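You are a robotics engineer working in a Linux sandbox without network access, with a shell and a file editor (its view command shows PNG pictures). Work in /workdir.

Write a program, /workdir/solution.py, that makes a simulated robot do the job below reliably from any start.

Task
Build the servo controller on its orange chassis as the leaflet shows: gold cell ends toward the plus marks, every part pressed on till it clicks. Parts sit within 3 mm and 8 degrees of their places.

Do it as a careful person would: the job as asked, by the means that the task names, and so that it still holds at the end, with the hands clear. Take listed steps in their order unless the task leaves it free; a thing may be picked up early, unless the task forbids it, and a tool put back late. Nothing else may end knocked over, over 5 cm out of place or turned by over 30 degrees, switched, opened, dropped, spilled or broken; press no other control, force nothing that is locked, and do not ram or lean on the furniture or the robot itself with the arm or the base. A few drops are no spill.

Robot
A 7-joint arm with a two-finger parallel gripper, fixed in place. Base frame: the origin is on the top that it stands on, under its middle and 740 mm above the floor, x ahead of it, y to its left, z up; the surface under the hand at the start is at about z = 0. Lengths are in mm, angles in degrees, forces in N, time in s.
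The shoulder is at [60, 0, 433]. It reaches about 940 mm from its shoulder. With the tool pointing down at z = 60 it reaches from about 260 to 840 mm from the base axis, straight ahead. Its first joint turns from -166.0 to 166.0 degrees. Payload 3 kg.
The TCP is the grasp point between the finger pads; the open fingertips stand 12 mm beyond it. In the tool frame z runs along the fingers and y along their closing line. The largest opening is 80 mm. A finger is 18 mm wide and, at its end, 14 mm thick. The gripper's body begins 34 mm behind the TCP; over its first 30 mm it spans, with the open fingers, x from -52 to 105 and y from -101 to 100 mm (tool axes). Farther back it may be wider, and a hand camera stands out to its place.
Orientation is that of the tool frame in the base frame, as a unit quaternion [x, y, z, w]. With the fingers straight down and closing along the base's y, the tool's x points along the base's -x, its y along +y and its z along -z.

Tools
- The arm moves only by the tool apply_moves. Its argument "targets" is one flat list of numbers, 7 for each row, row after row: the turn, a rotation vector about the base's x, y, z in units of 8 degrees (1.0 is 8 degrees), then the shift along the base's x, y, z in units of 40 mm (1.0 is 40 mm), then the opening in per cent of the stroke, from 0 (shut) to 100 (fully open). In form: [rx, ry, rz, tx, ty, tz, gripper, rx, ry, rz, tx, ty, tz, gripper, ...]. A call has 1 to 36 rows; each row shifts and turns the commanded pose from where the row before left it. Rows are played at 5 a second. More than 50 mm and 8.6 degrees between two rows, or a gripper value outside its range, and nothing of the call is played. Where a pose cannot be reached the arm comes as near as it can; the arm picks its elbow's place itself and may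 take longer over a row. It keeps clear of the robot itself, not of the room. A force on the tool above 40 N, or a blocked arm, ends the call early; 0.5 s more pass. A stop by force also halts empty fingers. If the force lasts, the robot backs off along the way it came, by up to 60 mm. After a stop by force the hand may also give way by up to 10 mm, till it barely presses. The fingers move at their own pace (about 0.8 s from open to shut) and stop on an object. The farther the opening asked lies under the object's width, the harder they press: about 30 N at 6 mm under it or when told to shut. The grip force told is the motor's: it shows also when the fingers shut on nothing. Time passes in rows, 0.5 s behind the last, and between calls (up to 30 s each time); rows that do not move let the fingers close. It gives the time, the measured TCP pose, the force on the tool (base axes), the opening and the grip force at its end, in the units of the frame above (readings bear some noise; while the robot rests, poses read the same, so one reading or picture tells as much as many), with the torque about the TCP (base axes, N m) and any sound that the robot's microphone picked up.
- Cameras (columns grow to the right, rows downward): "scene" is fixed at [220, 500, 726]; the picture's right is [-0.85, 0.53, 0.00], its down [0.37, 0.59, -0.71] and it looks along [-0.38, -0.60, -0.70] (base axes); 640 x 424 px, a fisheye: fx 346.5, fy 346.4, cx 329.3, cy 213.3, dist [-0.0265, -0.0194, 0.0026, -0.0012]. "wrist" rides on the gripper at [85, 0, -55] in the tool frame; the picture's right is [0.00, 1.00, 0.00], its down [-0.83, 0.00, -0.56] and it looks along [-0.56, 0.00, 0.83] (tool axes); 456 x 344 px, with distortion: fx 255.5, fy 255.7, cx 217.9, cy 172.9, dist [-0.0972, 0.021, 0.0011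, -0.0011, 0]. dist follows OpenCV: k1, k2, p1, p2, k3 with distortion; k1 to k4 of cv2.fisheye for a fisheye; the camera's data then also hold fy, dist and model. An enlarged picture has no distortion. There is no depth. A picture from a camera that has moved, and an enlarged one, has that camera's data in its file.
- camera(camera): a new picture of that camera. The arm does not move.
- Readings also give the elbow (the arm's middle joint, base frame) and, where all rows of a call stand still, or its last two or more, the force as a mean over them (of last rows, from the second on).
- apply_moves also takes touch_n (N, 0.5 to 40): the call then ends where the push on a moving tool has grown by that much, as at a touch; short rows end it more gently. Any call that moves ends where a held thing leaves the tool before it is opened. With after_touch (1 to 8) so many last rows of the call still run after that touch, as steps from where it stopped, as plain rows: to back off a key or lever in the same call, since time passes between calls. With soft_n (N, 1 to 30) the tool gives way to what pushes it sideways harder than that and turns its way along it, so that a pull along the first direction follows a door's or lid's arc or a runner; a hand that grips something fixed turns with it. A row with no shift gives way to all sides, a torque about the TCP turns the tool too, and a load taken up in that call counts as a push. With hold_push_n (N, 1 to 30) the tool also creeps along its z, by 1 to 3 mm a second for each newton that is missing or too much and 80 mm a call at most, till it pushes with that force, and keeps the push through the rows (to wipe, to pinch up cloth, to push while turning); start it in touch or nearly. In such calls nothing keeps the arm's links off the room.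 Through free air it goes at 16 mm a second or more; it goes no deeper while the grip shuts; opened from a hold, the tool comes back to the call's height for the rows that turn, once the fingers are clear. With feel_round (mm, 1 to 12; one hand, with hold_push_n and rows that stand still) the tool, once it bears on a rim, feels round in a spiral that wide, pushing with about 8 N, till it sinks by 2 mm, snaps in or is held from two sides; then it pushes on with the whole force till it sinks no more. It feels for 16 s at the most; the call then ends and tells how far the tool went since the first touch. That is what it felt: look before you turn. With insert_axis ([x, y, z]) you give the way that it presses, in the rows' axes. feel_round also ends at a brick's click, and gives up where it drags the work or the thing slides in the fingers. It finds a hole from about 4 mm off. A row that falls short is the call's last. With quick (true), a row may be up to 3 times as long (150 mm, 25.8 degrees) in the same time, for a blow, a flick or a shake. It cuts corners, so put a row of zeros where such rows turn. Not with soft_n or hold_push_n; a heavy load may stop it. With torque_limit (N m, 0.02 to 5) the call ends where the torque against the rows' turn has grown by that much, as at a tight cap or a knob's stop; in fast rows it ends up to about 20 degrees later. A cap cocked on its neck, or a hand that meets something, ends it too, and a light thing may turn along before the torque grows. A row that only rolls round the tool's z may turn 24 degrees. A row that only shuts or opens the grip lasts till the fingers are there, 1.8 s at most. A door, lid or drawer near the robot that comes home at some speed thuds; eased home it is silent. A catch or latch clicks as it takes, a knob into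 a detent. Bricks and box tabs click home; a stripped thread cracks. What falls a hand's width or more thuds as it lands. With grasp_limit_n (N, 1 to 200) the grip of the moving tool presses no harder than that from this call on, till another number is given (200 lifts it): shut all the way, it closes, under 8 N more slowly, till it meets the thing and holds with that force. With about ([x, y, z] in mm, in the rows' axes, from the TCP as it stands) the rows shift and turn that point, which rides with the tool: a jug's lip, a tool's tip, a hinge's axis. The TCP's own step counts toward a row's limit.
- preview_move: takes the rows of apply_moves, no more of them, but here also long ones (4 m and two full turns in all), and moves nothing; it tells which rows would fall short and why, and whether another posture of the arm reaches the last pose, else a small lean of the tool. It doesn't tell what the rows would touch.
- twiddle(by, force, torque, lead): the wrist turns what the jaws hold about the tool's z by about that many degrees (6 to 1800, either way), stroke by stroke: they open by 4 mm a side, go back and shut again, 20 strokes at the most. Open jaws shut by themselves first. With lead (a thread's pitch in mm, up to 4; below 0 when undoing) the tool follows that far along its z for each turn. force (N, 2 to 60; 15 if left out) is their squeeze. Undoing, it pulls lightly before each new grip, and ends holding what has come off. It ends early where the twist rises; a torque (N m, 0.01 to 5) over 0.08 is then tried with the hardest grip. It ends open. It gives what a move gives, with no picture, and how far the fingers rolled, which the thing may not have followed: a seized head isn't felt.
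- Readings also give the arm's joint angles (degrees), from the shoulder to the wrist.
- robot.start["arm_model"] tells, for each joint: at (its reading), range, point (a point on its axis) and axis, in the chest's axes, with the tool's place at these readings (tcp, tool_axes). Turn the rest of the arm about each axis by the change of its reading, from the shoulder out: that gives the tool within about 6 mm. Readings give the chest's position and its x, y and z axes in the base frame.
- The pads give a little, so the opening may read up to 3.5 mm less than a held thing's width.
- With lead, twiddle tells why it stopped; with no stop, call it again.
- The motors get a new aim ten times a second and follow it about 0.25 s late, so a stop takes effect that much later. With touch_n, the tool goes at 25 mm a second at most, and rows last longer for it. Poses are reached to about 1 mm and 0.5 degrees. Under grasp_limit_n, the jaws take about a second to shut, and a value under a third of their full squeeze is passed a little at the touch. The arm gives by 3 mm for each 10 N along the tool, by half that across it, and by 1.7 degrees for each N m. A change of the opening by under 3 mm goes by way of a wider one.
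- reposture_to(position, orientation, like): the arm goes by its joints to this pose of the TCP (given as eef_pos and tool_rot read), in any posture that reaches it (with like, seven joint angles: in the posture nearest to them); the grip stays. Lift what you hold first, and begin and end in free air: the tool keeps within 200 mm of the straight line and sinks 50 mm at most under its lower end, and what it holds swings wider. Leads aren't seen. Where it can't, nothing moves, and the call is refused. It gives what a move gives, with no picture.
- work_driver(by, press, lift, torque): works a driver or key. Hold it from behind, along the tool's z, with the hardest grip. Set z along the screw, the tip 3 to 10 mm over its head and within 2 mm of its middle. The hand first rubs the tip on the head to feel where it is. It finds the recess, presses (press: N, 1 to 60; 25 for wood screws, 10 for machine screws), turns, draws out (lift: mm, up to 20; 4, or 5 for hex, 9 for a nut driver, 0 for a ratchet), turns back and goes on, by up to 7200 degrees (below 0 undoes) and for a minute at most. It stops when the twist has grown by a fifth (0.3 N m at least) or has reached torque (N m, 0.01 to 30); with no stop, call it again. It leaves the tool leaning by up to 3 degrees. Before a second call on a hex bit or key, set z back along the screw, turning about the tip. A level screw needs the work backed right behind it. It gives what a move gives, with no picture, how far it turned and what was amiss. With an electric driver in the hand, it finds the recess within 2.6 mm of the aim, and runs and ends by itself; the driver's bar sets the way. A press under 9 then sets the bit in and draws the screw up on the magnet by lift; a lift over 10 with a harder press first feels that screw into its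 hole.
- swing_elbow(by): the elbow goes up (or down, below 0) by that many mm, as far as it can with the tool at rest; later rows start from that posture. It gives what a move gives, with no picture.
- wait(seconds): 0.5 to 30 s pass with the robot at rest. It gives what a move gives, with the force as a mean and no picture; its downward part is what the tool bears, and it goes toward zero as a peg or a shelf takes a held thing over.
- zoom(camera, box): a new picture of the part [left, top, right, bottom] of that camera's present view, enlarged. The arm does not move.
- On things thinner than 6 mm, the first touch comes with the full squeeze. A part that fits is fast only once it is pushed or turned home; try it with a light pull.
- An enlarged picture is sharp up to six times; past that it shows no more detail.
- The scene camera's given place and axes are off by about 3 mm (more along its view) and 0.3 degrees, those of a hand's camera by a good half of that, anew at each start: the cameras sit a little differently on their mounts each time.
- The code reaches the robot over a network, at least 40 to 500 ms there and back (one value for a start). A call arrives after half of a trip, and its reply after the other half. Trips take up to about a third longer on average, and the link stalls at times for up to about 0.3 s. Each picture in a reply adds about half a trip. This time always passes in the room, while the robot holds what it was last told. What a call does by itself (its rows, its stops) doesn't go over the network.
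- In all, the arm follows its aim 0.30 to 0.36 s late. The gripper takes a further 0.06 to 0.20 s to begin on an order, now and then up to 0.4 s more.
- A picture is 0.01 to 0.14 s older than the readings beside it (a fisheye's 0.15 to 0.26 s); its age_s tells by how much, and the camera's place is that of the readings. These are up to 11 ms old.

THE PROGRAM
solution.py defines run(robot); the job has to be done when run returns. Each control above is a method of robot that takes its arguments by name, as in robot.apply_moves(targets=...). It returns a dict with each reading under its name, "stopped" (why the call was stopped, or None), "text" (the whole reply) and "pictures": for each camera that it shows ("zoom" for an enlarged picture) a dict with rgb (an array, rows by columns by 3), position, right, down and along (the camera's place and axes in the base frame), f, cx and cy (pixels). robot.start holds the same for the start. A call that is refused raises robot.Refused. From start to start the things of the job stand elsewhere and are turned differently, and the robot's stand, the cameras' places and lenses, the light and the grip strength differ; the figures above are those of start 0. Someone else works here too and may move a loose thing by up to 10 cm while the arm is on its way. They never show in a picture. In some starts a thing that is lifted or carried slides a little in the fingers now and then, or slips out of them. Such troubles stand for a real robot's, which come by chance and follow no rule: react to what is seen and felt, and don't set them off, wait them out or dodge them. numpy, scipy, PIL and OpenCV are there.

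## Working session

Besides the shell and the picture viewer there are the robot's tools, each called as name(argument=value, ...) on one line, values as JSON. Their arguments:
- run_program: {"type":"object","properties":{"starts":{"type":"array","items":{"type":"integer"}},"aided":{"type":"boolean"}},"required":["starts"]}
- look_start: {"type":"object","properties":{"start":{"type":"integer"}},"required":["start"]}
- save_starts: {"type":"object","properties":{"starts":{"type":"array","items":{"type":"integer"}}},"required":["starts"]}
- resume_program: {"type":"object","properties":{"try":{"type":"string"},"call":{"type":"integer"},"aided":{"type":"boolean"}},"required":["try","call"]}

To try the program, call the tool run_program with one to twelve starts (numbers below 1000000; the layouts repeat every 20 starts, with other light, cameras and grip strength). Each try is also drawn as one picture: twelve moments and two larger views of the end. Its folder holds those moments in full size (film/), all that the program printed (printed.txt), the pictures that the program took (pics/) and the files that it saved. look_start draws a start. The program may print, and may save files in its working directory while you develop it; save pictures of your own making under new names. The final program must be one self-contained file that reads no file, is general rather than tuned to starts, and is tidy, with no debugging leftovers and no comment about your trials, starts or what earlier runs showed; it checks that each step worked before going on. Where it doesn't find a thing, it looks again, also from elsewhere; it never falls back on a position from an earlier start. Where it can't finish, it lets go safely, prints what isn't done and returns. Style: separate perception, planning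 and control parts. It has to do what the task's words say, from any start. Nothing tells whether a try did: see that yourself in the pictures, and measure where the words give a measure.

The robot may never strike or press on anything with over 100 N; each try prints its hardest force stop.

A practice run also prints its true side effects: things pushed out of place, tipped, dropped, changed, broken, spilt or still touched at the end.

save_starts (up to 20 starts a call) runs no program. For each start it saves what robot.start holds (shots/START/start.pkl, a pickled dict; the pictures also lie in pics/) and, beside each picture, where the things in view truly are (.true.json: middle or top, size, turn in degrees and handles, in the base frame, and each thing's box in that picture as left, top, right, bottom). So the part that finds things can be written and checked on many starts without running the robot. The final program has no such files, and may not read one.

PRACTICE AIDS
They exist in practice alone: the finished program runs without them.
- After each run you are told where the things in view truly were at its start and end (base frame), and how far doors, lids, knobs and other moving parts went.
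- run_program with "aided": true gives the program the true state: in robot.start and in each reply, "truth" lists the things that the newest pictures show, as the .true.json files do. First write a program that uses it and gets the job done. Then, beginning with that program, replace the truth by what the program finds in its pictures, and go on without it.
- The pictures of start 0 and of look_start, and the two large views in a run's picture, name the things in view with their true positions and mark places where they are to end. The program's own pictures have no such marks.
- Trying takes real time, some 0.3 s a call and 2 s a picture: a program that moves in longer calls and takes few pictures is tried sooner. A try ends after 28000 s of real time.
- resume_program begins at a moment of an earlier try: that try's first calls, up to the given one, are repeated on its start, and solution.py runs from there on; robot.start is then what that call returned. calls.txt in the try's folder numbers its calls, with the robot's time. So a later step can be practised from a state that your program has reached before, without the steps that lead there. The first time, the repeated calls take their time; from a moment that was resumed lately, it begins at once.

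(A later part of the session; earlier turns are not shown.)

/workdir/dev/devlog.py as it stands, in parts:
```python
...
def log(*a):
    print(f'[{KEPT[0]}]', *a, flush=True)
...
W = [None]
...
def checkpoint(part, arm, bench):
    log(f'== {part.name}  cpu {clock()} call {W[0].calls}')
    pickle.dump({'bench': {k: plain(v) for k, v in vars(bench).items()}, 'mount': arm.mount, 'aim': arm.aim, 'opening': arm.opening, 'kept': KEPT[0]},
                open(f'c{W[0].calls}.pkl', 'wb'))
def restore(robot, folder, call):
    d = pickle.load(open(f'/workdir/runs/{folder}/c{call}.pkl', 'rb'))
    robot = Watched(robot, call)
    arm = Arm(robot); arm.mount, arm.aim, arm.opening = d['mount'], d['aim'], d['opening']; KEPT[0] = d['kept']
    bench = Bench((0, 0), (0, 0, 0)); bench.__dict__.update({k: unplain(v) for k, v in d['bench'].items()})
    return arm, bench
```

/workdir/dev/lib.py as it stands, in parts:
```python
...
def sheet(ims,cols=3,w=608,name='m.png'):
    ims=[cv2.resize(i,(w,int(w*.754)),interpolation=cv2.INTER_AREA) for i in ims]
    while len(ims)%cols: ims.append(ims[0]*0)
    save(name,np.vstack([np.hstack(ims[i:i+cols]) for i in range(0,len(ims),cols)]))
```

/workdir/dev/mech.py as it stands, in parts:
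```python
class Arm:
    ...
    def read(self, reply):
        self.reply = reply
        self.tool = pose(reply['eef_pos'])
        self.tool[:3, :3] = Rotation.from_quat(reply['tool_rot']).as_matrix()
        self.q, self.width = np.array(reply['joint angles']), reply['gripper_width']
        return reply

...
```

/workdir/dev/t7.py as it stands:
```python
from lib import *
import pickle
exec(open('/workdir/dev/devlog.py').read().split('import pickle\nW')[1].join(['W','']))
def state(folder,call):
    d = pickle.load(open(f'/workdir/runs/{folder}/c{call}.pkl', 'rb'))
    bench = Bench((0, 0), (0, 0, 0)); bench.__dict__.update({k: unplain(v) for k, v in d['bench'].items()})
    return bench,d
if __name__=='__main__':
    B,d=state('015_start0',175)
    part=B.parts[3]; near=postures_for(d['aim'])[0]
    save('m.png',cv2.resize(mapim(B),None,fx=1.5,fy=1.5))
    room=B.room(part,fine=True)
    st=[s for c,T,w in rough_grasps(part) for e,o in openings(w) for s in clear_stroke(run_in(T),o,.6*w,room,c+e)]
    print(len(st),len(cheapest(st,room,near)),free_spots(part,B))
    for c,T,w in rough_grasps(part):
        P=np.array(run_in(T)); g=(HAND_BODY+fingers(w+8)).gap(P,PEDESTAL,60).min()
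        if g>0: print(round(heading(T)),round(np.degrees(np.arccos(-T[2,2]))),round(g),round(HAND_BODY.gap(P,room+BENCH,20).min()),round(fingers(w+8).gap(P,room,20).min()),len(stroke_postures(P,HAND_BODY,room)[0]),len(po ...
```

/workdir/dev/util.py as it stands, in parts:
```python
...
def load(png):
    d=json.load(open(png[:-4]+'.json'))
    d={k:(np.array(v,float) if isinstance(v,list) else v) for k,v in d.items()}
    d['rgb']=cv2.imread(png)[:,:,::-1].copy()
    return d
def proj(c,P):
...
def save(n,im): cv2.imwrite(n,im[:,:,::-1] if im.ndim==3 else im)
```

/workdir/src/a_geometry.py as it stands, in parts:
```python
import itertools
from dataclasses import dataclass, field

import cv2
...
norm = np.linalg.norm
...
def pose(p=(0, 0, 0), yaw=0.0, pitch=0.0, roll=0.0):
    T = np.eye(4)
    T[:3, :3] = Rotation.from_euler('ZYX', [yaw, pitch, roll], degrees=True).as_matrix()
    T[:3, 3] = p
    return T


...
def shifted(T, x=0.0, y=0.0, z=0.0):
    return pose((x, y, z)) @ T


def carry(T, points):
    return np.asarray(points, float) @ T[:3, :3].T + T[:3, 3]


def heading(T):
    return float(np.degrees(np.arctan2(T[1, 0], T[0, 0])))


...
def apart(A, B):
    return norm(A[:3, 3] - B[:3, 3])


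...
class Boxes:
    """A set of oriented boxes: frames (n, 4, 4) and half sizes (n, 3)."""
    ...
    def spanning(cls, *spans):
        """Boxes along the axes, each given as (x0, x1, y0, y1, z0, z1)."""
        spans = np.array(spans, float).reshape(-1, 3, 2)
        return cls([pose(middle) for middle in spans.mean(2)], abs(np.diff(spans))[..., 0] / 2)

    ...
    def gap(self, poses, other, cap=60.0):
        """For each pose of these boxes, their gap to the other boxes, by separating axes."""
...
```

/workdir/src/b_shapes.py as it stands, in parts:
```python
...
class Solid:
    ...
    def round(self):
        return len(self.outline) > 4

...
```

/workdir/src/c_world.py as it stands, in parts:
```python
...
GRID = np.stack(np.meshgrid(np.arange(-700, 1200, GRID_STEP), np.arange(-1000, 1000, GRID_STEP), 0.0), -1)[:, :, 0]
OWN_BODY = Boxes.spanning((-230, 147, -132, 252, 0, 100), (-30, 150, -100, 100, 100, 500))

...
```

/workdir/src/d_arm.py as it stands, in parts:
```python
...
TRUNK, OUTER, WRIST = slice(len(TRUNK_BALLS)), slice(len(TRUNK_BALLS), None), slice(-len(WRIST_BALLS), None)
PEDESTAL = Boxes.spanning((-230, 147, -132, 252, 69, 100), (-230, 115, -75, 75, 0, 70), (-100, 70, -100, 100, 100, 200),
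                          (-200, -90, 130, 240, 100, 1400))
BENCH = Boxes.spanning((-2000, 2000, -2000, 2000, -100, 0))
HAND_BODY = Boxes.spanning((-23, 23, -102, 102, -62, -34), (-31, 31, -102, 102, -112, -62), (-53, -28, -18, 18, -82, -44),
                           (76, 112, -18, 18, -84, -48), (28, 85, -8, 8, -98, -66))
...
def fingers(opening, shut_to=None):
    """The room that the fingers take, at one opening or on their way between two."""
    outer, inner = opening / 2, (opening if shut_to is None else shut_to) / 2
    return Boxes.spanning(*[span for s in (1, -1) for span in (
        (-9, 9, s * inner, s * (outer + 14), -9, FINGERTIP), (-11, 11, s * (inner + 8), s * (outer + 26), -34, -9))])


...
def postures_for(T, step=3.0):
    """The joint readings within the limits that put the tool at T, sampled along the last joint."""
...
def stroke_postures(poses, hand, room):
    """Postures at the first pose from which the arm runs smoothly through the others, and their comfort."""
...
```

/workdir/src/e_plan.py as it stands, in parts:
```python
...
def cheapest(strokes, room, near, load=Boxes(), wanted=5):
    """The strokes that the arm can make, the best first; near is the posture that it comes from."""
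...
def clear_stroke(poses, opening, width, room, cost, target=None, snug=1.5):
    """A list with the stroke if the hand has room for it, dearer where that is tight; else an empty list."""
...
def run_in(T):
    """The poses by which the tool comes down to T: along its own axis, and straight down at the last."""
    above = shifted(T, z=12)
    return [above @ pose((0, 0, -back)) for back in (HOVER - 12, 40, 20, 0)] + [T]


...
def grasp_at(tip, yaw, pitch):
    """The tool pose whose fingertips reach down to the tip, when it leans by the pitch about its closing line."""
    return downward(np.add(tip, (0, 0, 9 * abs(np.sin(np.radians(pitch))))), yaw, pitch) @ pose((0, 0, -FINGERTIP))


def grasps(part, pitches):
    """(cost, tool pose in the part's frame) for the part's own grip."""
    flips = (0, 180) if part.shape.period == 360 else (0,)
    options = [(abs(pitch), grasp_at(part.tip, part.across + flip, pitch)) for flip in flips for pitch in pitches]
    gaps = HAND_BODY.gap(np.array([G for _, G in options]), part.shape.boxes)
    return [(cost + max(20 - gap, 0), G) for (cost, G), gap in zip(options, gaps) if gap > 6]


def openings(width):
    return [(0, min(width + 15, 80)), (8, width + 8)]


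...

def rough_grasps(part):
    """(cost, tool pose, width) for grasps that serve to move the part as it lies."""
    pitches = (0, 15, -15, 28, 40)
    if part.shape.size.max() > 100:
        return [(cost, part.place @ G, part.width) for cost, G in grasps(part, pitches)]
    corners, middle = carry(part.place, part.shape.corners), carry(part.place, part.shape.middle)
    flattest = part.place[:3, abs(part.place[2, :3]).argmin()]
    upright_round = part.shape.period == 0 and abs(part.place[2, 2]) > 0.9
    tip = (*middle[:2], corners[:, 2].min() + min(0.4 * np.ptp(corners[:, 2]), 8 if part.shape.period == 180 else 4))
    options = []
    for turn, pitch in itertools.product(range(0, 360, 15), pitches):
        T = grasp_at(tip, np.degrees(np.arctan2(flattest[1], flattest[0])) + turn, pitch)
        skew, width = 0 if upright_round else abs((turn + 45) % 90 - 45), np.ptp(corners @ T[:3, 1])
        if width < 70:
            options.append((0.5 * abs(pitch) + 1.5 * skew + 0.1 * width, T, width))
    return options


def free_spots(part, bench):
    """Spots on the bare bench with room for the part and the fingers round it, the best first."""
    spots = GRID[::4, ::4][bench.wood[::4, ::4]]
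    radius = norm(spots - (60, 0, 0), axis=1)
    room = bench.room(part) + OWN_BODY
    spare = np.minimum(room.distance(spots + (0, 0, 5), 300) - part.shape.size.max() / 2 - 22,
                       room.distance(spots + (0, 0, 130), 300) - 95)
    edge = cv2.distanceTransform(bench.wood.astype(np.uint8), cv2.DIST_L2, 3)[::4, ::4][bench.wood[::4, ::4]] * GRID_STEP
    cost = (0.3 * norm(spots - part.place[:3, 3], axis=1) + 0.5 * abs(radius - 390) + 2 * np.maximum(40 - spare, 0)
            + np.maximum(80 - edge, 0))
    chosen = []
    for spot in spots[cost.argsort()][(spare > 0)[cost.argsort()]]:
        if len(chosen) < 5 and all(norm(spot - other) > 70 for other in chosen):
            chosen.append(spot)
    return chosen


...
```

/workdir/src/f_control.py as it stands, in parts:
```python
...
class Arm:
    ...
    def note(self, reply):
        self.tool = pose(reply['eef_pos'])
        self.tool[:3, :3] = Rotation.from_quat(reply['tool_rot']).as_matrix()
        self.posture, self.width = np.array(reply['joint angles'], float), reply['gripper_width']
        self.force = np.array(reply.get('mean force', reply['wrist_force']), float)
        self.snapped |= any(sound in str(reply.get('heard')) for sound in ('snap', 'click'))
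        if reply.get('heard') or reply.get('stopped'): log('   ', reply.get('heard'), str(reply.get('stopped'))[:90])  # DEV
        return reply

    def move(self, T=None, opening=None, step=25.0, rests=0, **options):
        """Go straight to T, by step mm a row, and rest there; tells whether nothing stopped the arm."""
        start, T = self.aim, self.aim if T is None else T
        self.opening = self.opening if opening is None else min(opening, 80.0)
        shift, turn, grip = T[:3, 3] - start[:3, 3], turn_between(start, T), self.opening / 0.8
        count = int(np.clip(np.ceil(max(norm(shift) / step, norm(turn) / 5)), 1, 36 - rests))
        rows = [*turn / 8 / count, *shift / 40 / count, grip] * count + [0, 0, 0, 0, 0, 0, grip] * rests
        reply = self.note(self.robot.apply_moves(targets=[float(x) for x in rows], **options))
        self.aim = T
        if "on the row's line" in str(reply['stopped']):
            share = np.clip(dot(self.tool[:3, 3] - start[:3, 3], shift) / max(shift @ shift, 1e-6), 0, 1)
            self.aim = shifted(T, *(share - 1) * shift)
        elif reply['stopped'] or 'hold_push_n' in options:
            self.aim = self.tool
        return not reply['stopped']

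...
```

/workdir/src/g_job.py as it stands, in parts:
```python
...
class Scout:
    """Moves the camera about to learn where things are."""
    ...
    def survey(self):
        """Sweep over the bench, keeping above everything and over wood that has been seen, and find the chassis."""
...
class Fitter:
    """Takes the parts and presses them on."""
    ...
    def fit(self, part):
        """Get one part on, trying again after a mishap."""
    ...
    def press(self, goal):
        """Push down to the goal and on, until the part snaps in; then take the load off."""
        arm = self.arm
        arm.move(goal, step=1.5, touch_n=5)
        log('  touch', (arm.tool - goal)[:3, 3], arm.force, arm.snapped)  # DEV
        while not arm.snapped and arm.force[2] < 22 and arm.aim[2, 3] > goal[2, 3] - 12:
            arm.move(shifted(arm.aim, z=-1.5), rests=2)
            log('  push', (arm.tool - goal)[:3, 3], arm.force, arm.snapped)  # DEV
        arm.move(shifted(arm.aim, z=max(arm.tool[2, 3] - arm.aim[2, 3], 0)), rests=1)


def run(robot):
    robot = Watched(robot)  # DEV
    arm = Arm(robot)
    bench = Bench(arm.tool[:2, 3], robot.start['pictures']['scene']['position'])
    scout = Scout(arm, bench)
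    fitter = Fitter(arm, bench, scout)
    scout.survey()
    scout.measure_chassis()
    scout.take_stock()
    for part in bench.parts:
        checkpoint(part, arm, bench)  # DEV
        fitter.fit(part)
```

View /workdir/runs/015_start0/film.png

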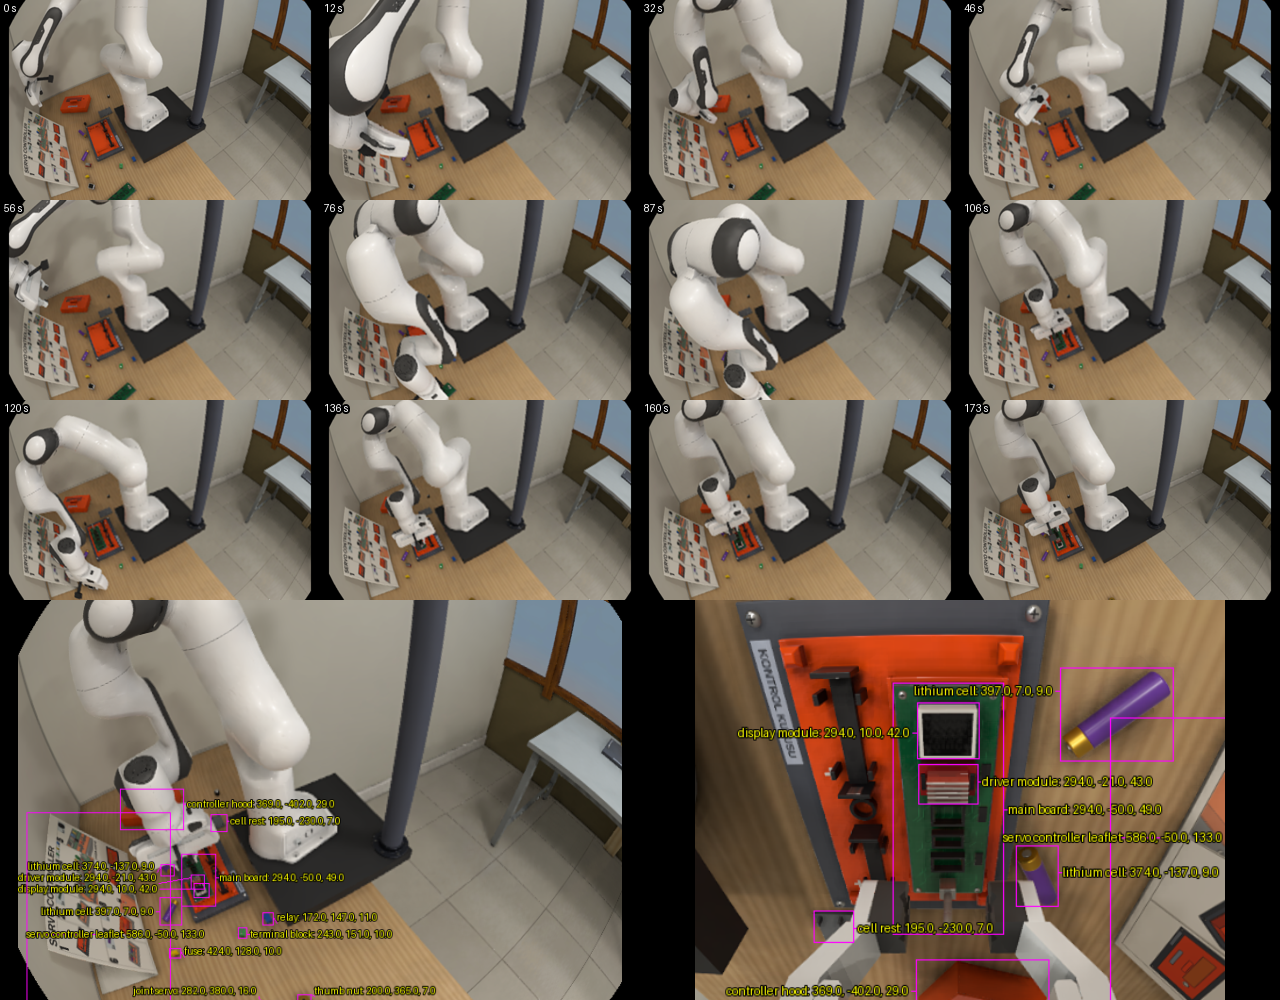

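```bash
cd /workdir; cut -c1-420 runs/005_start0/printed.txt | head -16; echo; cut -c1-360 runs/008_start0/printed.txt; tail -45 runs/008_start0/solution.py
```

```text
[235, -50, 30] 0 would fall short: row 2, 3 (row 2: joint 4 at its end (1 is at the shoulder); short by 79.0 mm and 0.0 degrees; no clear posture reaches the last pose from here; it does with the tool turned by [0.0, 15.0, 0.0] degrees about the base axes)
[235, -50, 30] 90 would fall short: row 2, 3 (row 2: joint 4 at its end (1 is at the shoulder); short by 79.0 mm and 0.0 degrees; no clear posture reaches the last pose from here; it does with the tool turned by [0.0, 15.0, 0.0] degrees about the base axes)
[235, -50, 30] -90 would fall short: row 2, 3 (row 2: joint 4 at its end (1 is at the shoulder); short by 79.0 mm and 0.0 degrees; no clear posture reaches the last pose from here; it does with the tool turned by [0.0, 15.0, 0.0] degrees about the base axes)
[235, -50, 30] 179 would fall short: row 1, 2, 3 (row 1: joint 4, 7 at its end (1 is at the shoulder); short by 2.0 mm and 18.0 degrees; another posture of the arm reaches the last pose)
[235, 0, 30] 0 would fall short: row 2, 3 (row 2: joint 4 at its end (1 is at the shoulder); short by 90.0 mm and 0.0 degrees; no clear posture reaches the last pose from here; it does with the tool turned by [-21.0, 21.0, 0.0] degrees about the base axes)
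[235, 0, 30] 90 would fall short: row 2, 3 (row 2: joint 4 at its end (1 is at the shoulder); short by 91.0 mm and 0.0 degrees; no clear posture reaches the last pose from here; it does with the tool turned by [-21.0, 21.0, 0.0] degrees about the base axes)
[235, 0, 30] 179 would fall short: row 1, 2, 3 (row 1: joint 4, 7 at its end (1 is at the shoulder); short by 2.0 mm and 18.0 degrees; another posture of the arm reaches the last pose)
[260, 0, 30] 0 would fall short: row 2, 3 (row 2: joint 4 at its end (1 is at the shoulder); short by 69.0 mm and 0.0 degrees; another posture of the arm reaches the last pose)
[260, 0, 30] 90 would fall short: row 2, 3 (row 2: joint 4 at its end (1 is at the shoulder); short by 69.0 mm and 0.0 degrees; no clear posture reaches the last pose from here; it does with the tool turned by [-15.0, 0.0, 0.0] degrees about the base axes)
[290, 0, 30] 0 would fall short: row 2, 3 (row 2: joint 4 at its end (1 is at the shoulder); short by 40.0 mm and 0.0 degrees; another posture of the arm reaches the last pose)
[168, 11, 12] 179 would fall short: row 1, 2, 3 (row 1: joint 4, 7 at its end (1 is at the shoulder); short by 2.0 mm and 18.0 degrees; no clear posture reaches the last pose from here)
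[172, 147, 12] 0 would fall short: row 2, 3 (row 2: joint 4 at its end (1 is at the shoulder); short by 229.0 mm and 0.0 degrees; no clear posture reaches the last pose from here)
[172, 147, 12] 90 would fall short: row 2, 3 (row 2: joint 4 at its end (1 is at the shoulder); short by 229.0 mm and 0.0 degrees; no clear posture reaches the last pose from here)
[172, 147, 12] -140 would fall short: row 2, 3 (row 2: joint 4 at its end (1 is at the shoulder); short by 229.0 mm and 0.0 degrees; no clear posture reaches the last pose from here)
[161, 90, 12] -140 would fall short: row 2, 3 (row 2: joint 4 at its end (1 is at the shoulder); short by 198.0 mm and 0.0 degrees; no clear posture reaches the last pose from here)
{'stopped': None, 'text': 'would fall short: row 2, 3 (row 2: joint 4 at its end (1 is at the shoulder); short by 198.0 mm and 0.0 degrees; no clear posture reaches the last pose from here)', 'would fall short': 'row 2, 3 (row 2: joint 4 at its end (1 is at the shoulder); short by 198.0 mm and 0.0 degrees; no clear posture reaches the last pose from here)', 'pictures': {}}

rep [260.   0. 200.] [ -97.8  -14.6   83.5  165.3 -137.5  -21.7  -55. ] -> [-97.1, -15.3, 82.0, 166.1, -135.0, -21.9, -58.3] [259.6, 0.2, 199.7] None 4.5
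t: 5.8
eef_pos: [259.6, 0.2, 199.7]
tool_rot: [1.0, 0.001, 0.002, -0.001]
wrist_force: [-0.3, 0.9, -0.9]
ft_torque: [0.0, -0.01, 0.03]
gripper_width: 79.8
grasp_force: 0.1
joint angles: [-97.1, -15.3, 82.0, 166.1, -135.0, -21.9, -58.3]
elbow: [148.1, 57.1, 739.6]
chest position: [-0.2, -0.0, 432.9]
chest axes: [[1.0, 0.0, 0.0], [0.0, 1.0, 0.0], [0.0, 0.0, 1.0]]
rep [238.   0. 120.] [ -45.6   16.3   20.2  169.1 -129.     7.2  -77. ] -> [-44.1, 16.4, 19.1, 168.8, -130.1, 6.7, -75.4] [238.1, 0.3, 119.9] None 2.7
  go [238, 0, 60] [238.4, 0.1, 60.4] [-47.9, 34.1, 21.2, 162.0, -140.4, 18.3, -68.2] None
  pv [-5, 0, 0] would fall short: row 7, 8, 9, 10, 11, 12, 13, 14, 15, 16, 17, 18, 19, 20 (row 7: the arm would meet the robot's body; short by 5.0 mm and 0.0 degrees; no clear posture reaches the last pose from here)
  pv [0, 0, -5] every row is in reach
[-47.9, 34.1, 21.2, 162.0, -140.4, 18.3, -68.2]
  go [238, -100, 60] [237.6, -100.6, 60.0] [-53.2, 32.2, 8.3, 155.2, -148.9, 8.2, -77.0] None
  go [238, 100, 60] [238.0, 99.4, 60.3] [-37.9, 39.6, 33.9, 162.5, -127.7, 26.5, -59.8] None
  pv [-5, 0, 0] would fall short: row 12, 13, 14, 15, 16, 17, 18, 19, 20 (row 12: the arm would meet the robot's body; short by 4.0 mm and 0.0 degrees; no clear posture reaches the last pose from here)
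  go [238, 0, 120] [238.1, 0.6, 120.5] [-47.2, 16.4, 21.5, 169.3, -128.6, 7.4, -77.7] None
  pv [-5, 0, 0] would fall short: row 6, 7, 8, 9, 10, 11, 12, 13, 14, 15, 16, 17, 18, 19, 20 (row 6: the arm would meet the robot's body; short by 5.0 mm and 0.0 degrees; no clear posture reaches the last pose from here)
rep [294.   0. 120.] [ -31.2   16.8    9.5  164.3 -109.1    2.9   -3. ] -> [-31.1, 16.8, 9.4, 164.5, -108.3, 3.0, -3.7] [293.8, 0.3, 119.9] None 2.8
  go [294, 0, 60] [293.9, 0.1, 59.8] [-39.1, 33.5, 17.6, 155.5, -127.9, 12.4, 14.1] None
  pv [-5, 0, 0] would fall short: row 7, 8, 9, 10, 11, 12, 13, 14, 15, 16, 17, 18, 19, 20 (row 7: the arm would meet the robot's body; short by 5.0 mm and 0.0 degrees; no clear posture reaches the last pose from here)
rep [294.   0. 120.] [ -31.2   16.8    9.5  164.3 -109.1    2.9 -183. ] -> [-26.9, 16.8, 5.5, 164.1, -109.4, 1.7, -182.2] [293.7, -0.3, 120.1] None 5.6
  go [294, 0, 60] [294.3, 0.9, 59.9] [-37.6, 33.4, 16.6, 155.2, -128.5, 11.7, -164.4] None
  pv [-5, 0, 0] would fall short: row 9, 10, 11, 12, 13, 14, 15, 16, 17, 18, 19, 20 (row 9: the arm would meet the robot's body; short by 5.0 mm and 0.0 degrees; no clear posture reaches the last pose from here)
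refused [294.   0. 120.] [ 32.5  21.8 -45.8 173.8 -59.5 -18.   47. ] it found no way there; nothing moved
rep [340.   0. 120.] [ -0.3  14.5   0.7 172.8   1.4  -7.3  -1. ] -> [0.5, 14.4, -1.6, 172.7, -3.7, -7.0, 2.7] [340.2, -0.0, 120.2] None 4.9
            z5, x5 = s6 * x6 + c6 * y6, c6 * x6 - s6 * y6
            x4 = (v - B * z5) / A
            t5 = np.arctan2(-dot(x4, y5), dot(x4, x5))
            x3, z3 = c4 * x4 - s4 * z5, s4 * x4 + c4 * z5
            for side in (1, -1):
                t1, t2 = np.arctan2(side * z3[:, 1], side * z3[:, 0]), side * np.arccos(z3[:, 2])
                x2 = np.c_[np.cos(t1) * np.cos(t2), np.sin(t1) * np.cos(t2), -np.sin(t2)]
                t3 = np.arctan2(x3[:, 1] * np.cos(t1) - x3[:, 0] * np.sin(t1), dot(x3, x2))
                q = (np.degrees(np.c_[t1, t2, t3, t4, t5, t6, t7]) - JOINT_ZERO) * JOINT_SIGN
                middle = LIMITS.mean(1)
                out.append((q - middle + 180) % 360 - 180 + middle)
    return np.array(out)

def limit_margin(q):
    return np.minimum(q - LIMITS[:, 0], LIMITS[:, 1] - q).min(-1)

def downward(p, yaw=0.0, pitch=0.0, roll=0.0):
    return pose(p, yaw, 180 + pitch, roll)
def run(robot):
    np.set_printoptions(suppress=True,precision=1,linewidth=150)
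    a=Arm(robot)
    def ik(T,like):
        Q=inverse_kinematics(T,np.arange(-205,119,2.)).reshape(-1,7); Q=Q[limit_margin(Q)>0]
        return Q[np.argmin(np.linalg.norm(Q-like,axis=1))]
    def rep(T,like):
        q=ik(T,like); t=a.last['t']
        try: r=robot.reposture_to(position=T[:3,3].tolist(),orientation=Rot.from_matrix(T[:3,:3]).as_quat().tolist(),like=q.tolist())
        except robot.Refused as e: print('refused',T[:3,3],q,e); return
        a.last=r; a.p=T[:3,3].copy(); a.R=Rot.from_matrix(T[:3,:3])
        print('rep',T[:3,3],q,'->',r['joint angles'],r['eef_pos'],r['stopped'],round(r['t']-t,1)); return r
    def pv(step,n): print('  pv',step,robot.preview_move(targets=[0,0,0,step[0]/40,step[1]/40,step[2]/40,100]*n)['text'])
    def go(p):
        r=a.go(p,step=20,still=2); print('  go',p,r['eef_pos'],r['joint angles'],r['stopped'])
    a.go([380,-100,300])
    r=rep(downward((260,0,200),180),[-51,40,22,160,-141,23,-70]); print(r and r['text'])
    rep(downward((238,0,120),180),[-51,40,22,160,-141,23,-70])
    go([238,0,60]); pv([-5,0,0],20); pv([0,0,-5],10); 
    r=robot.wait(seconds=5); print(r['joint angles'])
    go([238,-100,60]); go([238,100,60]); pv([-5,0,0],20); go([238,0,120]); pv([-5,0,0],20)
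    rep(downward((294,0,120),90),[-37,38,16,152,-133,13,20])
    go([294,0,60]); pv([-5,0,0],20)
    rep(downward((294,0,120),-90),[-37,38,16,152,-133,13,-160])
    go([294,0,60]); pv([-5,0,0],20)
    rep(downward((294,0,120),0),[0,40,0,170,0,-20,0])
    rep(downward((340,0,120),0),[0,40,0,170,0,-20,0])
```

```bash
cd /workdir; python - <<'EOF'
import json,glob,numpy as np
for s in range(20):
    seen={}
    for f in glob.glob(f'shots/{s}/pics/*.true.json'):
        for t in json.load(open(f))['things']: seen[(t['name'],tuple(t['centre']))]=t
    out=[]
    for (n,c),t in seen.items():
        dx=max(c[0]-147,-230-c[0],0); dy=max(c[1]-252,-132-c[1],0)
        d=np.hypot(dx,dy)
        if d<75 and 'rest' not in n: out.append(f"{n[:8]}{c[:2]} y{t['yaw']:.0f} d{d:.0f}")
    print(s,out)
EOF
```

```text
0 ['relay(172.0, 147.0) y-2 d25']
1 ['display (3.0, 244.0) y-16 d0', 'driver m(97.0, 311.0) y47 d59']
2 ['relay(174.0, 218.0) y125 d27']
3 []
4 ['buzzer(140.0, 270.0) y61 d18']
5 []
6 []
7 ['display (161.0, 90.0) y-137 d14']
8 ['lithium (188.0, -141.0) y74 d42']
9 []
10 []
11 []
12 []
13 ['fuse(40.0, 319.0) y98 d67', 'terminal(117.0, 302.0) y-169 d50']
14 ['display (170.0, 320.0) y102 d72']
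15 ['relay(168.0, 11.0) y24 d21']
16 ['relay(113.0, 259.0) y79 d7', 'fuse(209.0, 182.0) y-165 d62', 'lithium (204.0, -114.0) y-89 d57']
17 []
18 ['lithium (193.0, -1.0) y-142 d46']
19 []
```

```bash
cd /workdir/dev; cat > t.py <<'EOF'
from lib import *
from util import proj
ims=[]
for s in (1,7,15,16,4,0):
    f=glob.glob(f'../shots/{s}/pics/*scene*.png')[0]; c=load(f)
    im=cv2.resize(c['rgb'],None,fx=3,fy=3,interpolation=cv2.INTER_CUBIC)
    for z,col in ((100,(0,255,255)),(0,(255,0,255))):
        P=np.array([(147,-132),(147,252),(-230,252),(-230,-132),(147,-132)],float)
        for a,b in zip(P,P[1:]):
            for u in proj(c,np.c_[np.linspace(a,b,30),[z]*30]): cv2.circle(im,tuple(((u+.5)*3).astype(int).tolist()),1,col,-1)
    u=(proj(c,np.array([100,100,50.]))*3).astype(int)
    x0=int(np.clip(u[0]-400,0,1920-800));y0=int(np.clip(u[1]-300,0,1272-600))
    im=im[y0:y0+600,x0:x0+800].copy(); cv2.putText(im,str(s),(10,30),0,1,(255,255,0),2); ims.append(im)
sheet(ims,3,660)
EOF
python t.py
```

```text
(no output)
```

View /workdir/dev/m.png

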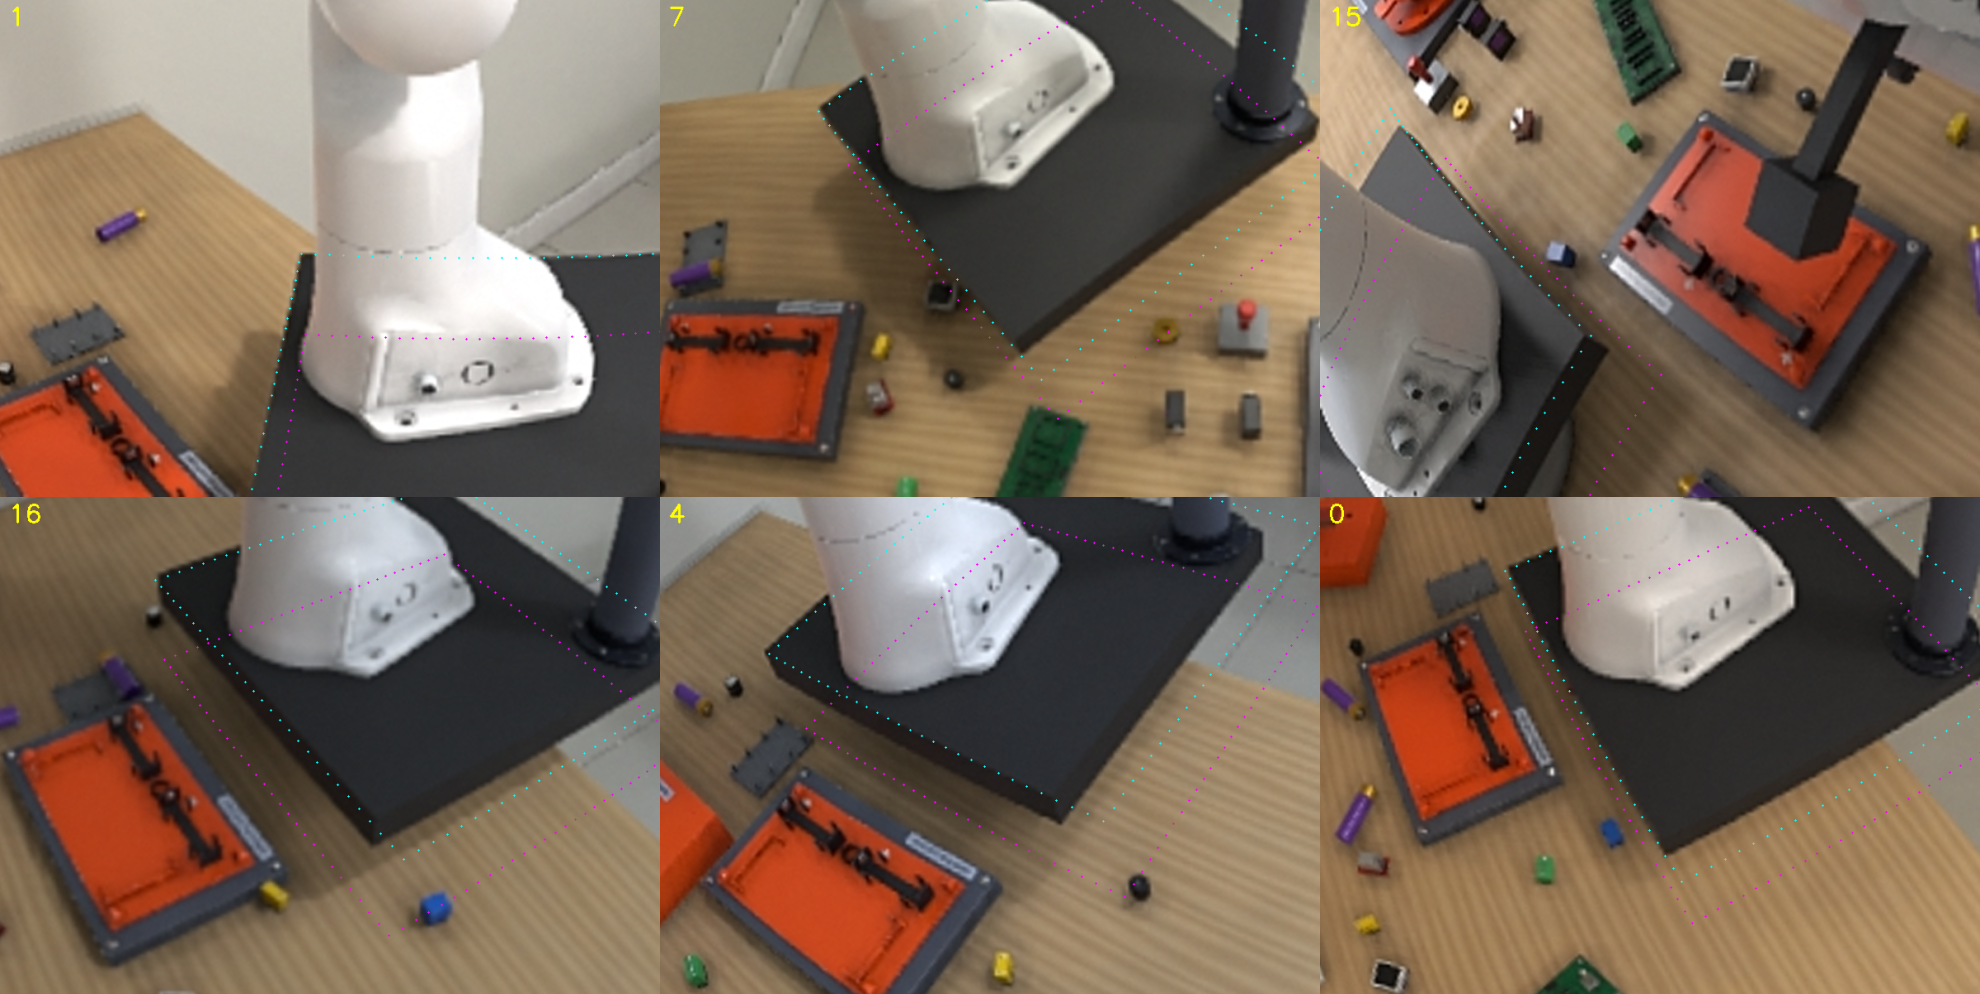

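```bash
cd /workdir/dev; cat > t.py <<'EOF'
from lib import *
from util import proj, plane
ims=[]
for s in range(20):
    f=glob.glob(f'../shots/{s}/pics/*scene*.png')[0]; c=load(f)
    a,b=np.meshgrid(np.arange(-200,300,1.25),np.arange(220,-280,-1.25))
    P=np.stack([b,-a+100,a*0+100],-1)
    uv=proj(c,P).astype(np.float32); im=cv2.remap(c['rgb'],uv[...,0],uv[...,1],cv2.INTER_CUBIC)
    im=(255*(im/255.)**.6).astype(np.uint8)
    for y in (252,215,-132): im[::3,int((100-y+200)/1.25)]=(0,255,255)
    im[int((220-147)/1.25),::3]=(0,255,255)
    cv2.putText(im,f"{s} {c['position'].round()}",(5,20),0,.55,(255,0,0),2); ims.append(im)
save('m.png',np.vstack([np.hstack(ims[i:i+5]) for i in range(0,20,5)]))
EOF
python t.py
```

```text
(no output)
```

View /workdir/dev/m.png

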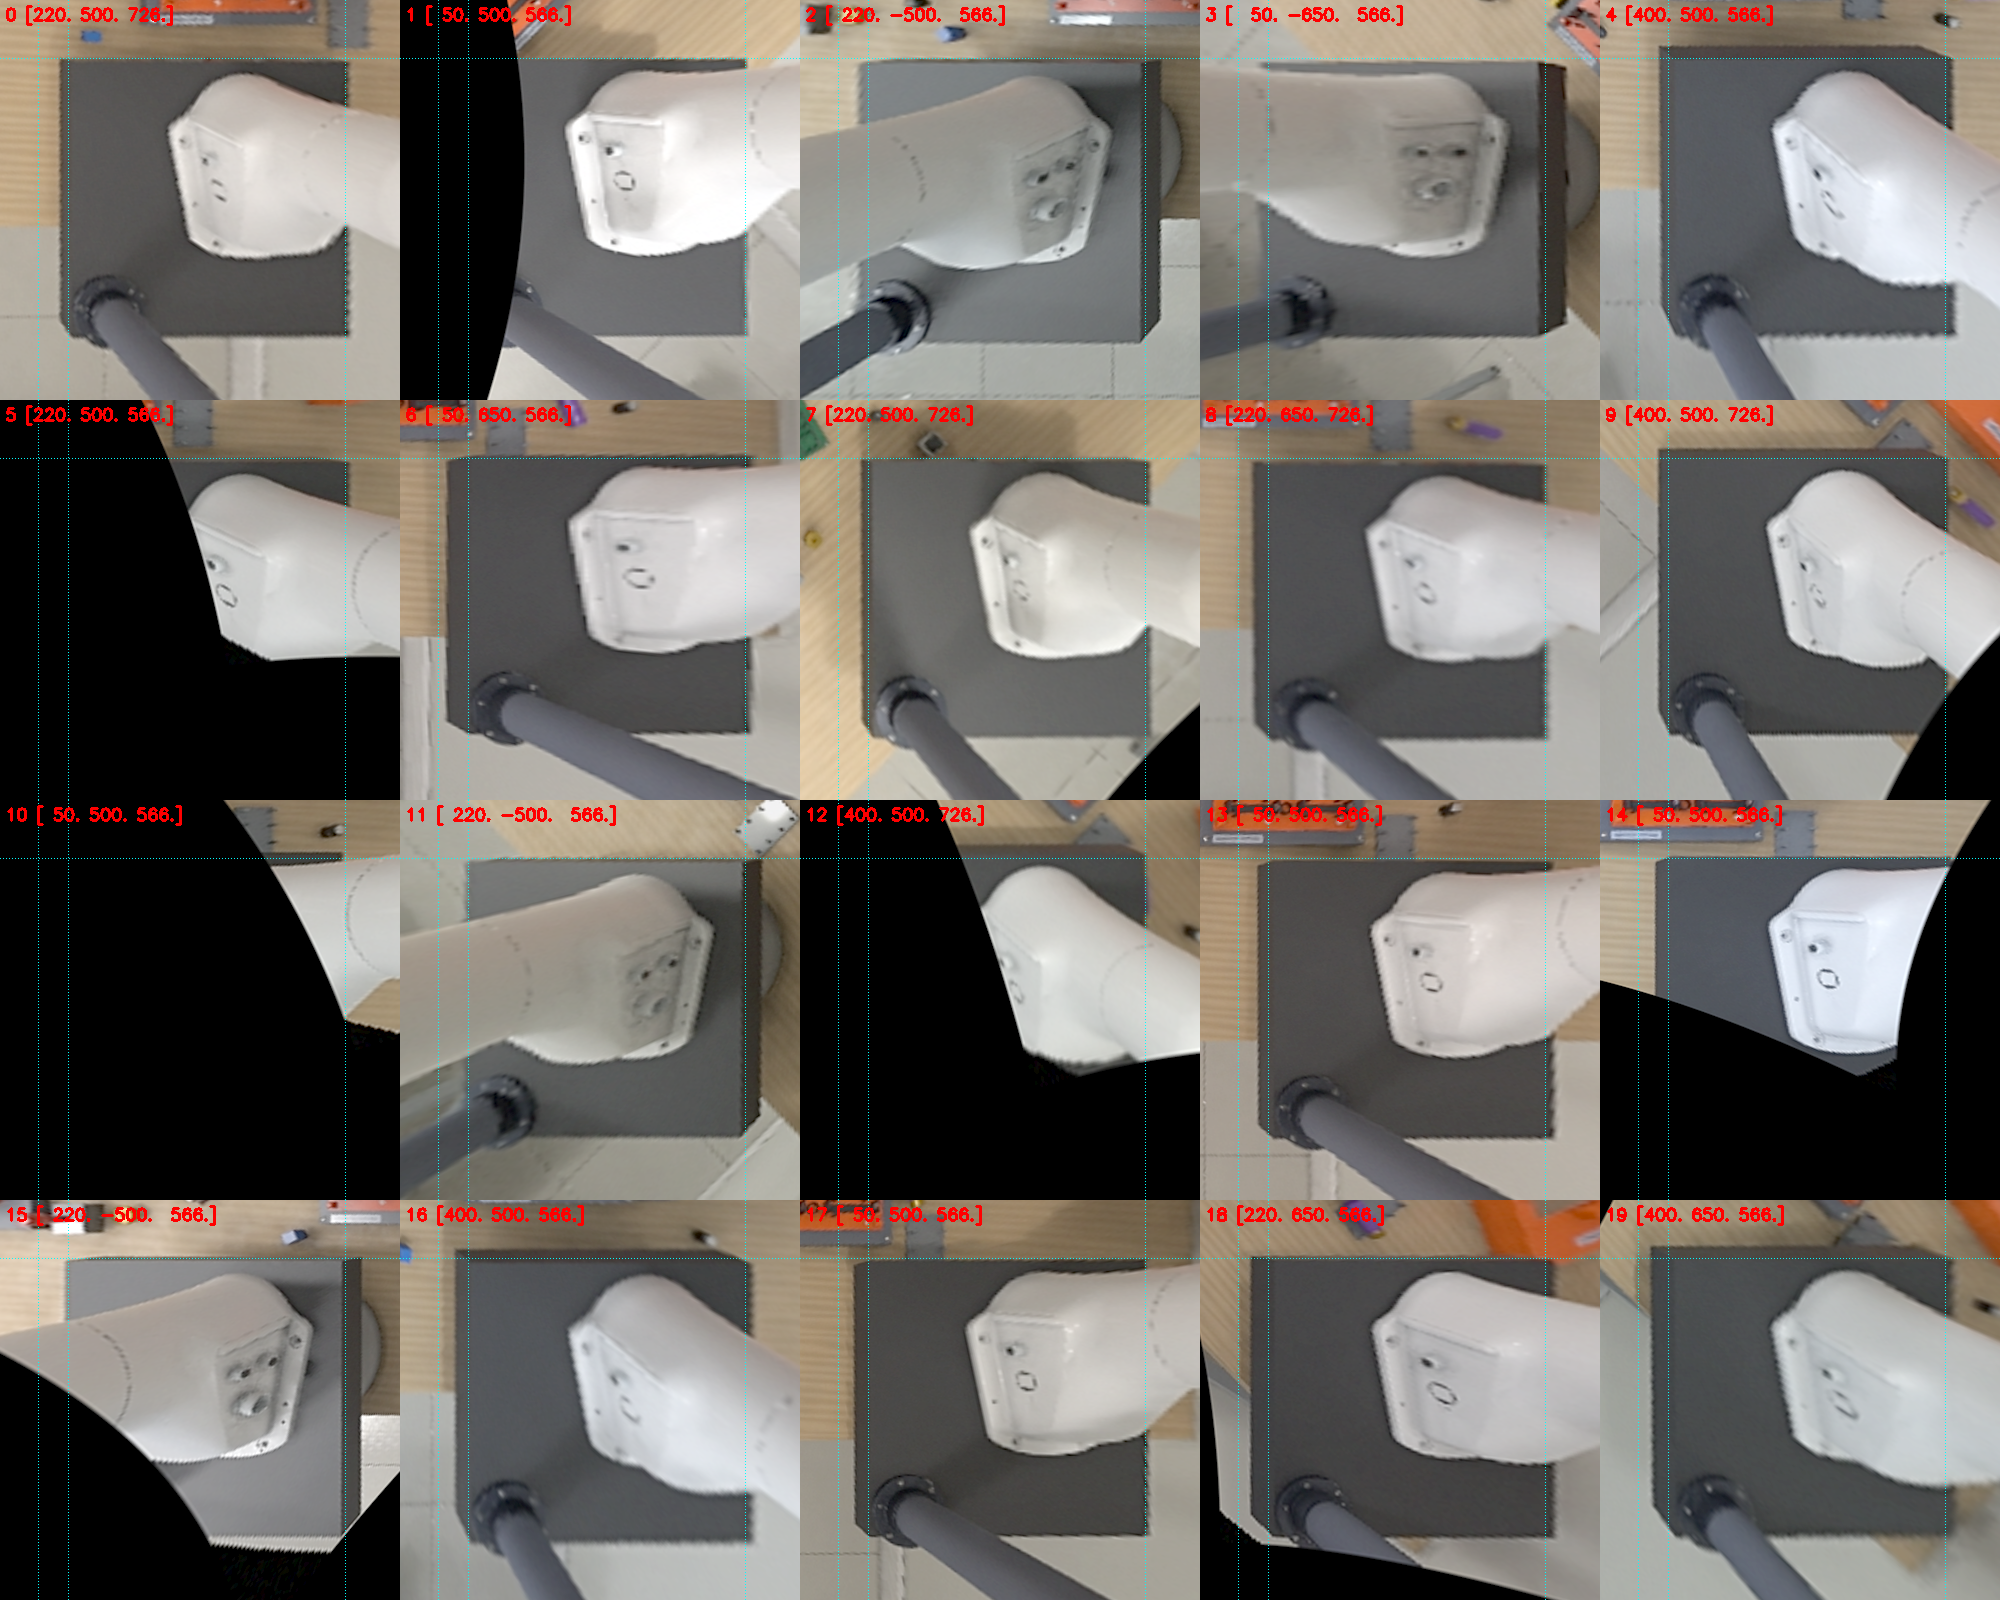

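```bash
cd /workdir && python - <<'EOF'
def sub(p,a,b):
    s=open(p).read(); assert a in s,(p,a); open(p,'w').write(s.replace(a,b))
sub('src/d_arm.py','''PEDESTAL = Boxes.spanning((-230, 147, -132, 252, 69, 100), (-230, 115, -75, 75, 0, 70), (-100, 70, -100, 100, 100, 200),
                          (-200, -90, 130, 240, 100, 1400))''','''PEDESTAL = Boxes.spanning((-202, 147, -133, 217, 69, 100), (-112, 112, -75, 75, 0, 70), (-75, 75, -112, 112, 0, 70),
                          (-100, 70, -100, 100, 100, 200), (-200, -115, 125, 210, 100, 1400))''')
sub('src/c_world.py','(-230, 147, -132, 252, 0, 100), (-30, 150, -100, 100, 100, 500))','(-202, 147, -133, 217, 69, 100), (-112, 112, -112, 112, 0, 70), (-30, 140, -100, 100, 100, 500))')
s=open('src/e_plan.py').read()
old=s[s.index('def rough_grasps'):s.index('def free_spots')]
new='''def rough_grasps(part):
    """(cost, tool pose, width) for grasps that serve to move the part as it lies."""
    pitches = (0, 15, -15, 28, 40, 46, 52)
    if part.shape.size.max() > 100:
        return [(cost, part.place @ G, part.width) for cost, G in grasps(part, pitches)]
    corners, middle = carry(part.place, part.shape.corners), carry(part.place, part.shape.middle)
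    flattest = part.place[:3, abs(part.place[2, :3]).argmin()]
    upright_round = part.shape.period == 0 and abs(part.place[2, 2]) > 0.9
    tip = np.array([*middle[:2], corners[:, 2].min() + min(0.4 * np.ptp(corners[:, 2]), 8 if part.shape.period == 180 else 4)])
    options = []
    for turn, pitch, (extra, back, up) in itertools.product(range(0, 360, 15), pitches, ((0, 0, 0), (15, 2, 3))):
        yaw = np.degrees(np.arctan2(flattest[1], flattest[0])) + turn
        T = grasp_at(carry(pose(tip, yaw), (back * np.sign(pitch), 0, up)), yaw, pitch)
        skew, width = 0 if upright_round else abs((turn + 45) % 90 - 45), np.ptp(corners @ T[:3, 1])
        if width < 70:
            options.append((0.5 * abs(pitch) + 1.5 * skew + 0.1 * width + extra, T, width))
    return options


'''
open('src/e_plan.py','w').write(s.replace(old,new))
sub('src/f_control.py','''        self.snapped |= any(sound in str(reply.get('heard')) for sound in ('snap', 'click'))
        if reply.get('heard') or reply.get('stopped'): log('   ', reply.get('heard'), str(reply.get('stopped'))[:90])  # DEV
''','''        for sound in re.findall('snap|click|pop', str(reply.get('heard'))):
            self.snapped = sound != 'pop'
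        if reply.get('heard') or reply.get('stopped'): log('    call', W[0].calls, reply.get('heard'), str(reply.get('stopped'))[:100], self.force)  # DEV
''')
sub('src/a_geometry.py','import itertools\n','import itertools\nimport re\n')
sub('src/f_control.py','''        elif reply['stopped'] or 'hold_push_n' in options:
            self.aim = self.tool
''','''        elif reply['stopped'] or 'hold_push_n' in options or apart(self.tool, T) > 4 + 0.35 * norm(self.force):
            log('    short', (self.tool - T)[:3, 3], self.force)  # DEV
            self.aim = self.tool
            return False
''')
sub('src/g_job.py','''        arm.move(shifted(arm.aim, z=max(arm.tool[2, 3] - arm.aim[2, 3], 0)), rests=1)
''','''        if arm.force[2] > 7:
            arm.move(shifted(arm.aim, z=-0.3 * (4 - arm.force[2])), rests=1)
''')
sub('src/g_job.py','''    for part in bench.parts:
        checkpoint(part, arm, bench)  # DEV
        fitter.fit(part)
''','''    assemble(arm, bench)
''')
sub('src/g_job.py','''def run(robot):''','''def assemble(arm, bench):
    fitter = Fitter(arm, bench, Scout(arm, bench))
    for part in bench.parts:
        if not part.fitted:
            checkpoint(part, arm, bench)  # DEV
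            fitter.fit(part)


def run(robot):''')
sub('src/g_job.py','''    fitter = Fitter(arm, bench, scout)
    scout.survey()''','''    scout.survey()''')
EOF
cat > res.sh <<'EOF'
#!/bin/bash
# res.sh folder call
printf "\ndef run(robot):\n    assemble(*restore(robot, '$1', $2))\n" > /workdir/dev/resume.py
/workdir/build.sh ../dev/resume.py
EOF
chmod +x res.sh; ./res.sh 015_start0 117; cd dev; python - <<'EOF'
from t7 import *
B,d=state('015_start0',175)
part=B.parts[3]; near=postures_for(d['aim'])[0]
t=time.time()
room=B.room(part,fine=True)
st=[s for c,T,w in rough_grasps(part) for e,o in openings(w) for s in clear_stroke(run_in(T),o,.6*w,room,c+e)]
print(len(st),[(round(s.cost),round(heading(s.poses[-1])),round(np.degrees(np.arccos(-s.poses[-1][2,2]))),s.poses[-1][:3,3]) for s in cheapest(st,room,near)],time.time()-t)
EOF
```

```text
0 [] 0.4508545398712158
```

```bash
cd /workdir/dev; python - <<'EOF'
from t7 import *
B,d=state('015_start0',175)
part=B.parts[3]; near=postures_for(d['aim'])[0]
room=B.room(part,fine=True)
for c,T,w in rough_grasps(part):
    P=np.array(run_in(T)); g=(HAND_BODY+fingers(w+8)).gap(P,PEDESTAL,60)
    if g.min()>8: print(round(c),round(heading(T)),round(np.degrees(np.arccos(-T[2,2]))),g,round(HAND_BODY.gap(P,room,20).min()),round(HAND_BODY.gap(P,BENCH,20).min()),round(fingers(w+8).gap(P,room,20).min()),len(stroke_postures(P,HAND_BODY,room)[0]),len(postures_for(T)))
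EOF
```

```text
22 179 40 [59 44 38 20 10] 3 20 20 51 64
37 179 40 [60 46 38 23 14] 5 20 20 50 60
25 179 46 [60 48 39 27 19] -4 15 20 53 52
40 179 46 [60 50 38 31 22] -1 18 20 54 52
28 179 52 [60 51 39 35 28] -10 7 20 51 50
43 179 52 [60 53 38 37 31] -7 10 20 53 51
60 -166 40 [54 40 33 23 12] 6 20 20 52 47
48 -166 46 [57 41 35 25 16] -4 15 20 54 50
63 -166 46 [59 43 34 28 20] -1 18 20 53 51
51 -166 52 [60 45 36 31 25] -11 7 20 50 49
66 -166 52 [60 47 35 31 28] -7 10 20 48 49
85 -151 46 [48 33 23  9  9] 6 18 20 48 50
73 -151 52 [51 35 28 12 13] 1 7 17 45 51
88 -151 52 [52 36 29 14 14] 2 10 18 46 51
60 164 40 [52 35 23 11 11] 8 20 20 48 88
48 164 46 [55 39 27 14 14] 0 15 20 54 61
63 164 46 [57 41 29 16 16] 3 18 20 54 62
51 164 52 [60 43 34 18 18] -3 7 20 56 59
66 164 52 [60 45 34 20 20] 0 10 20 53 60
```

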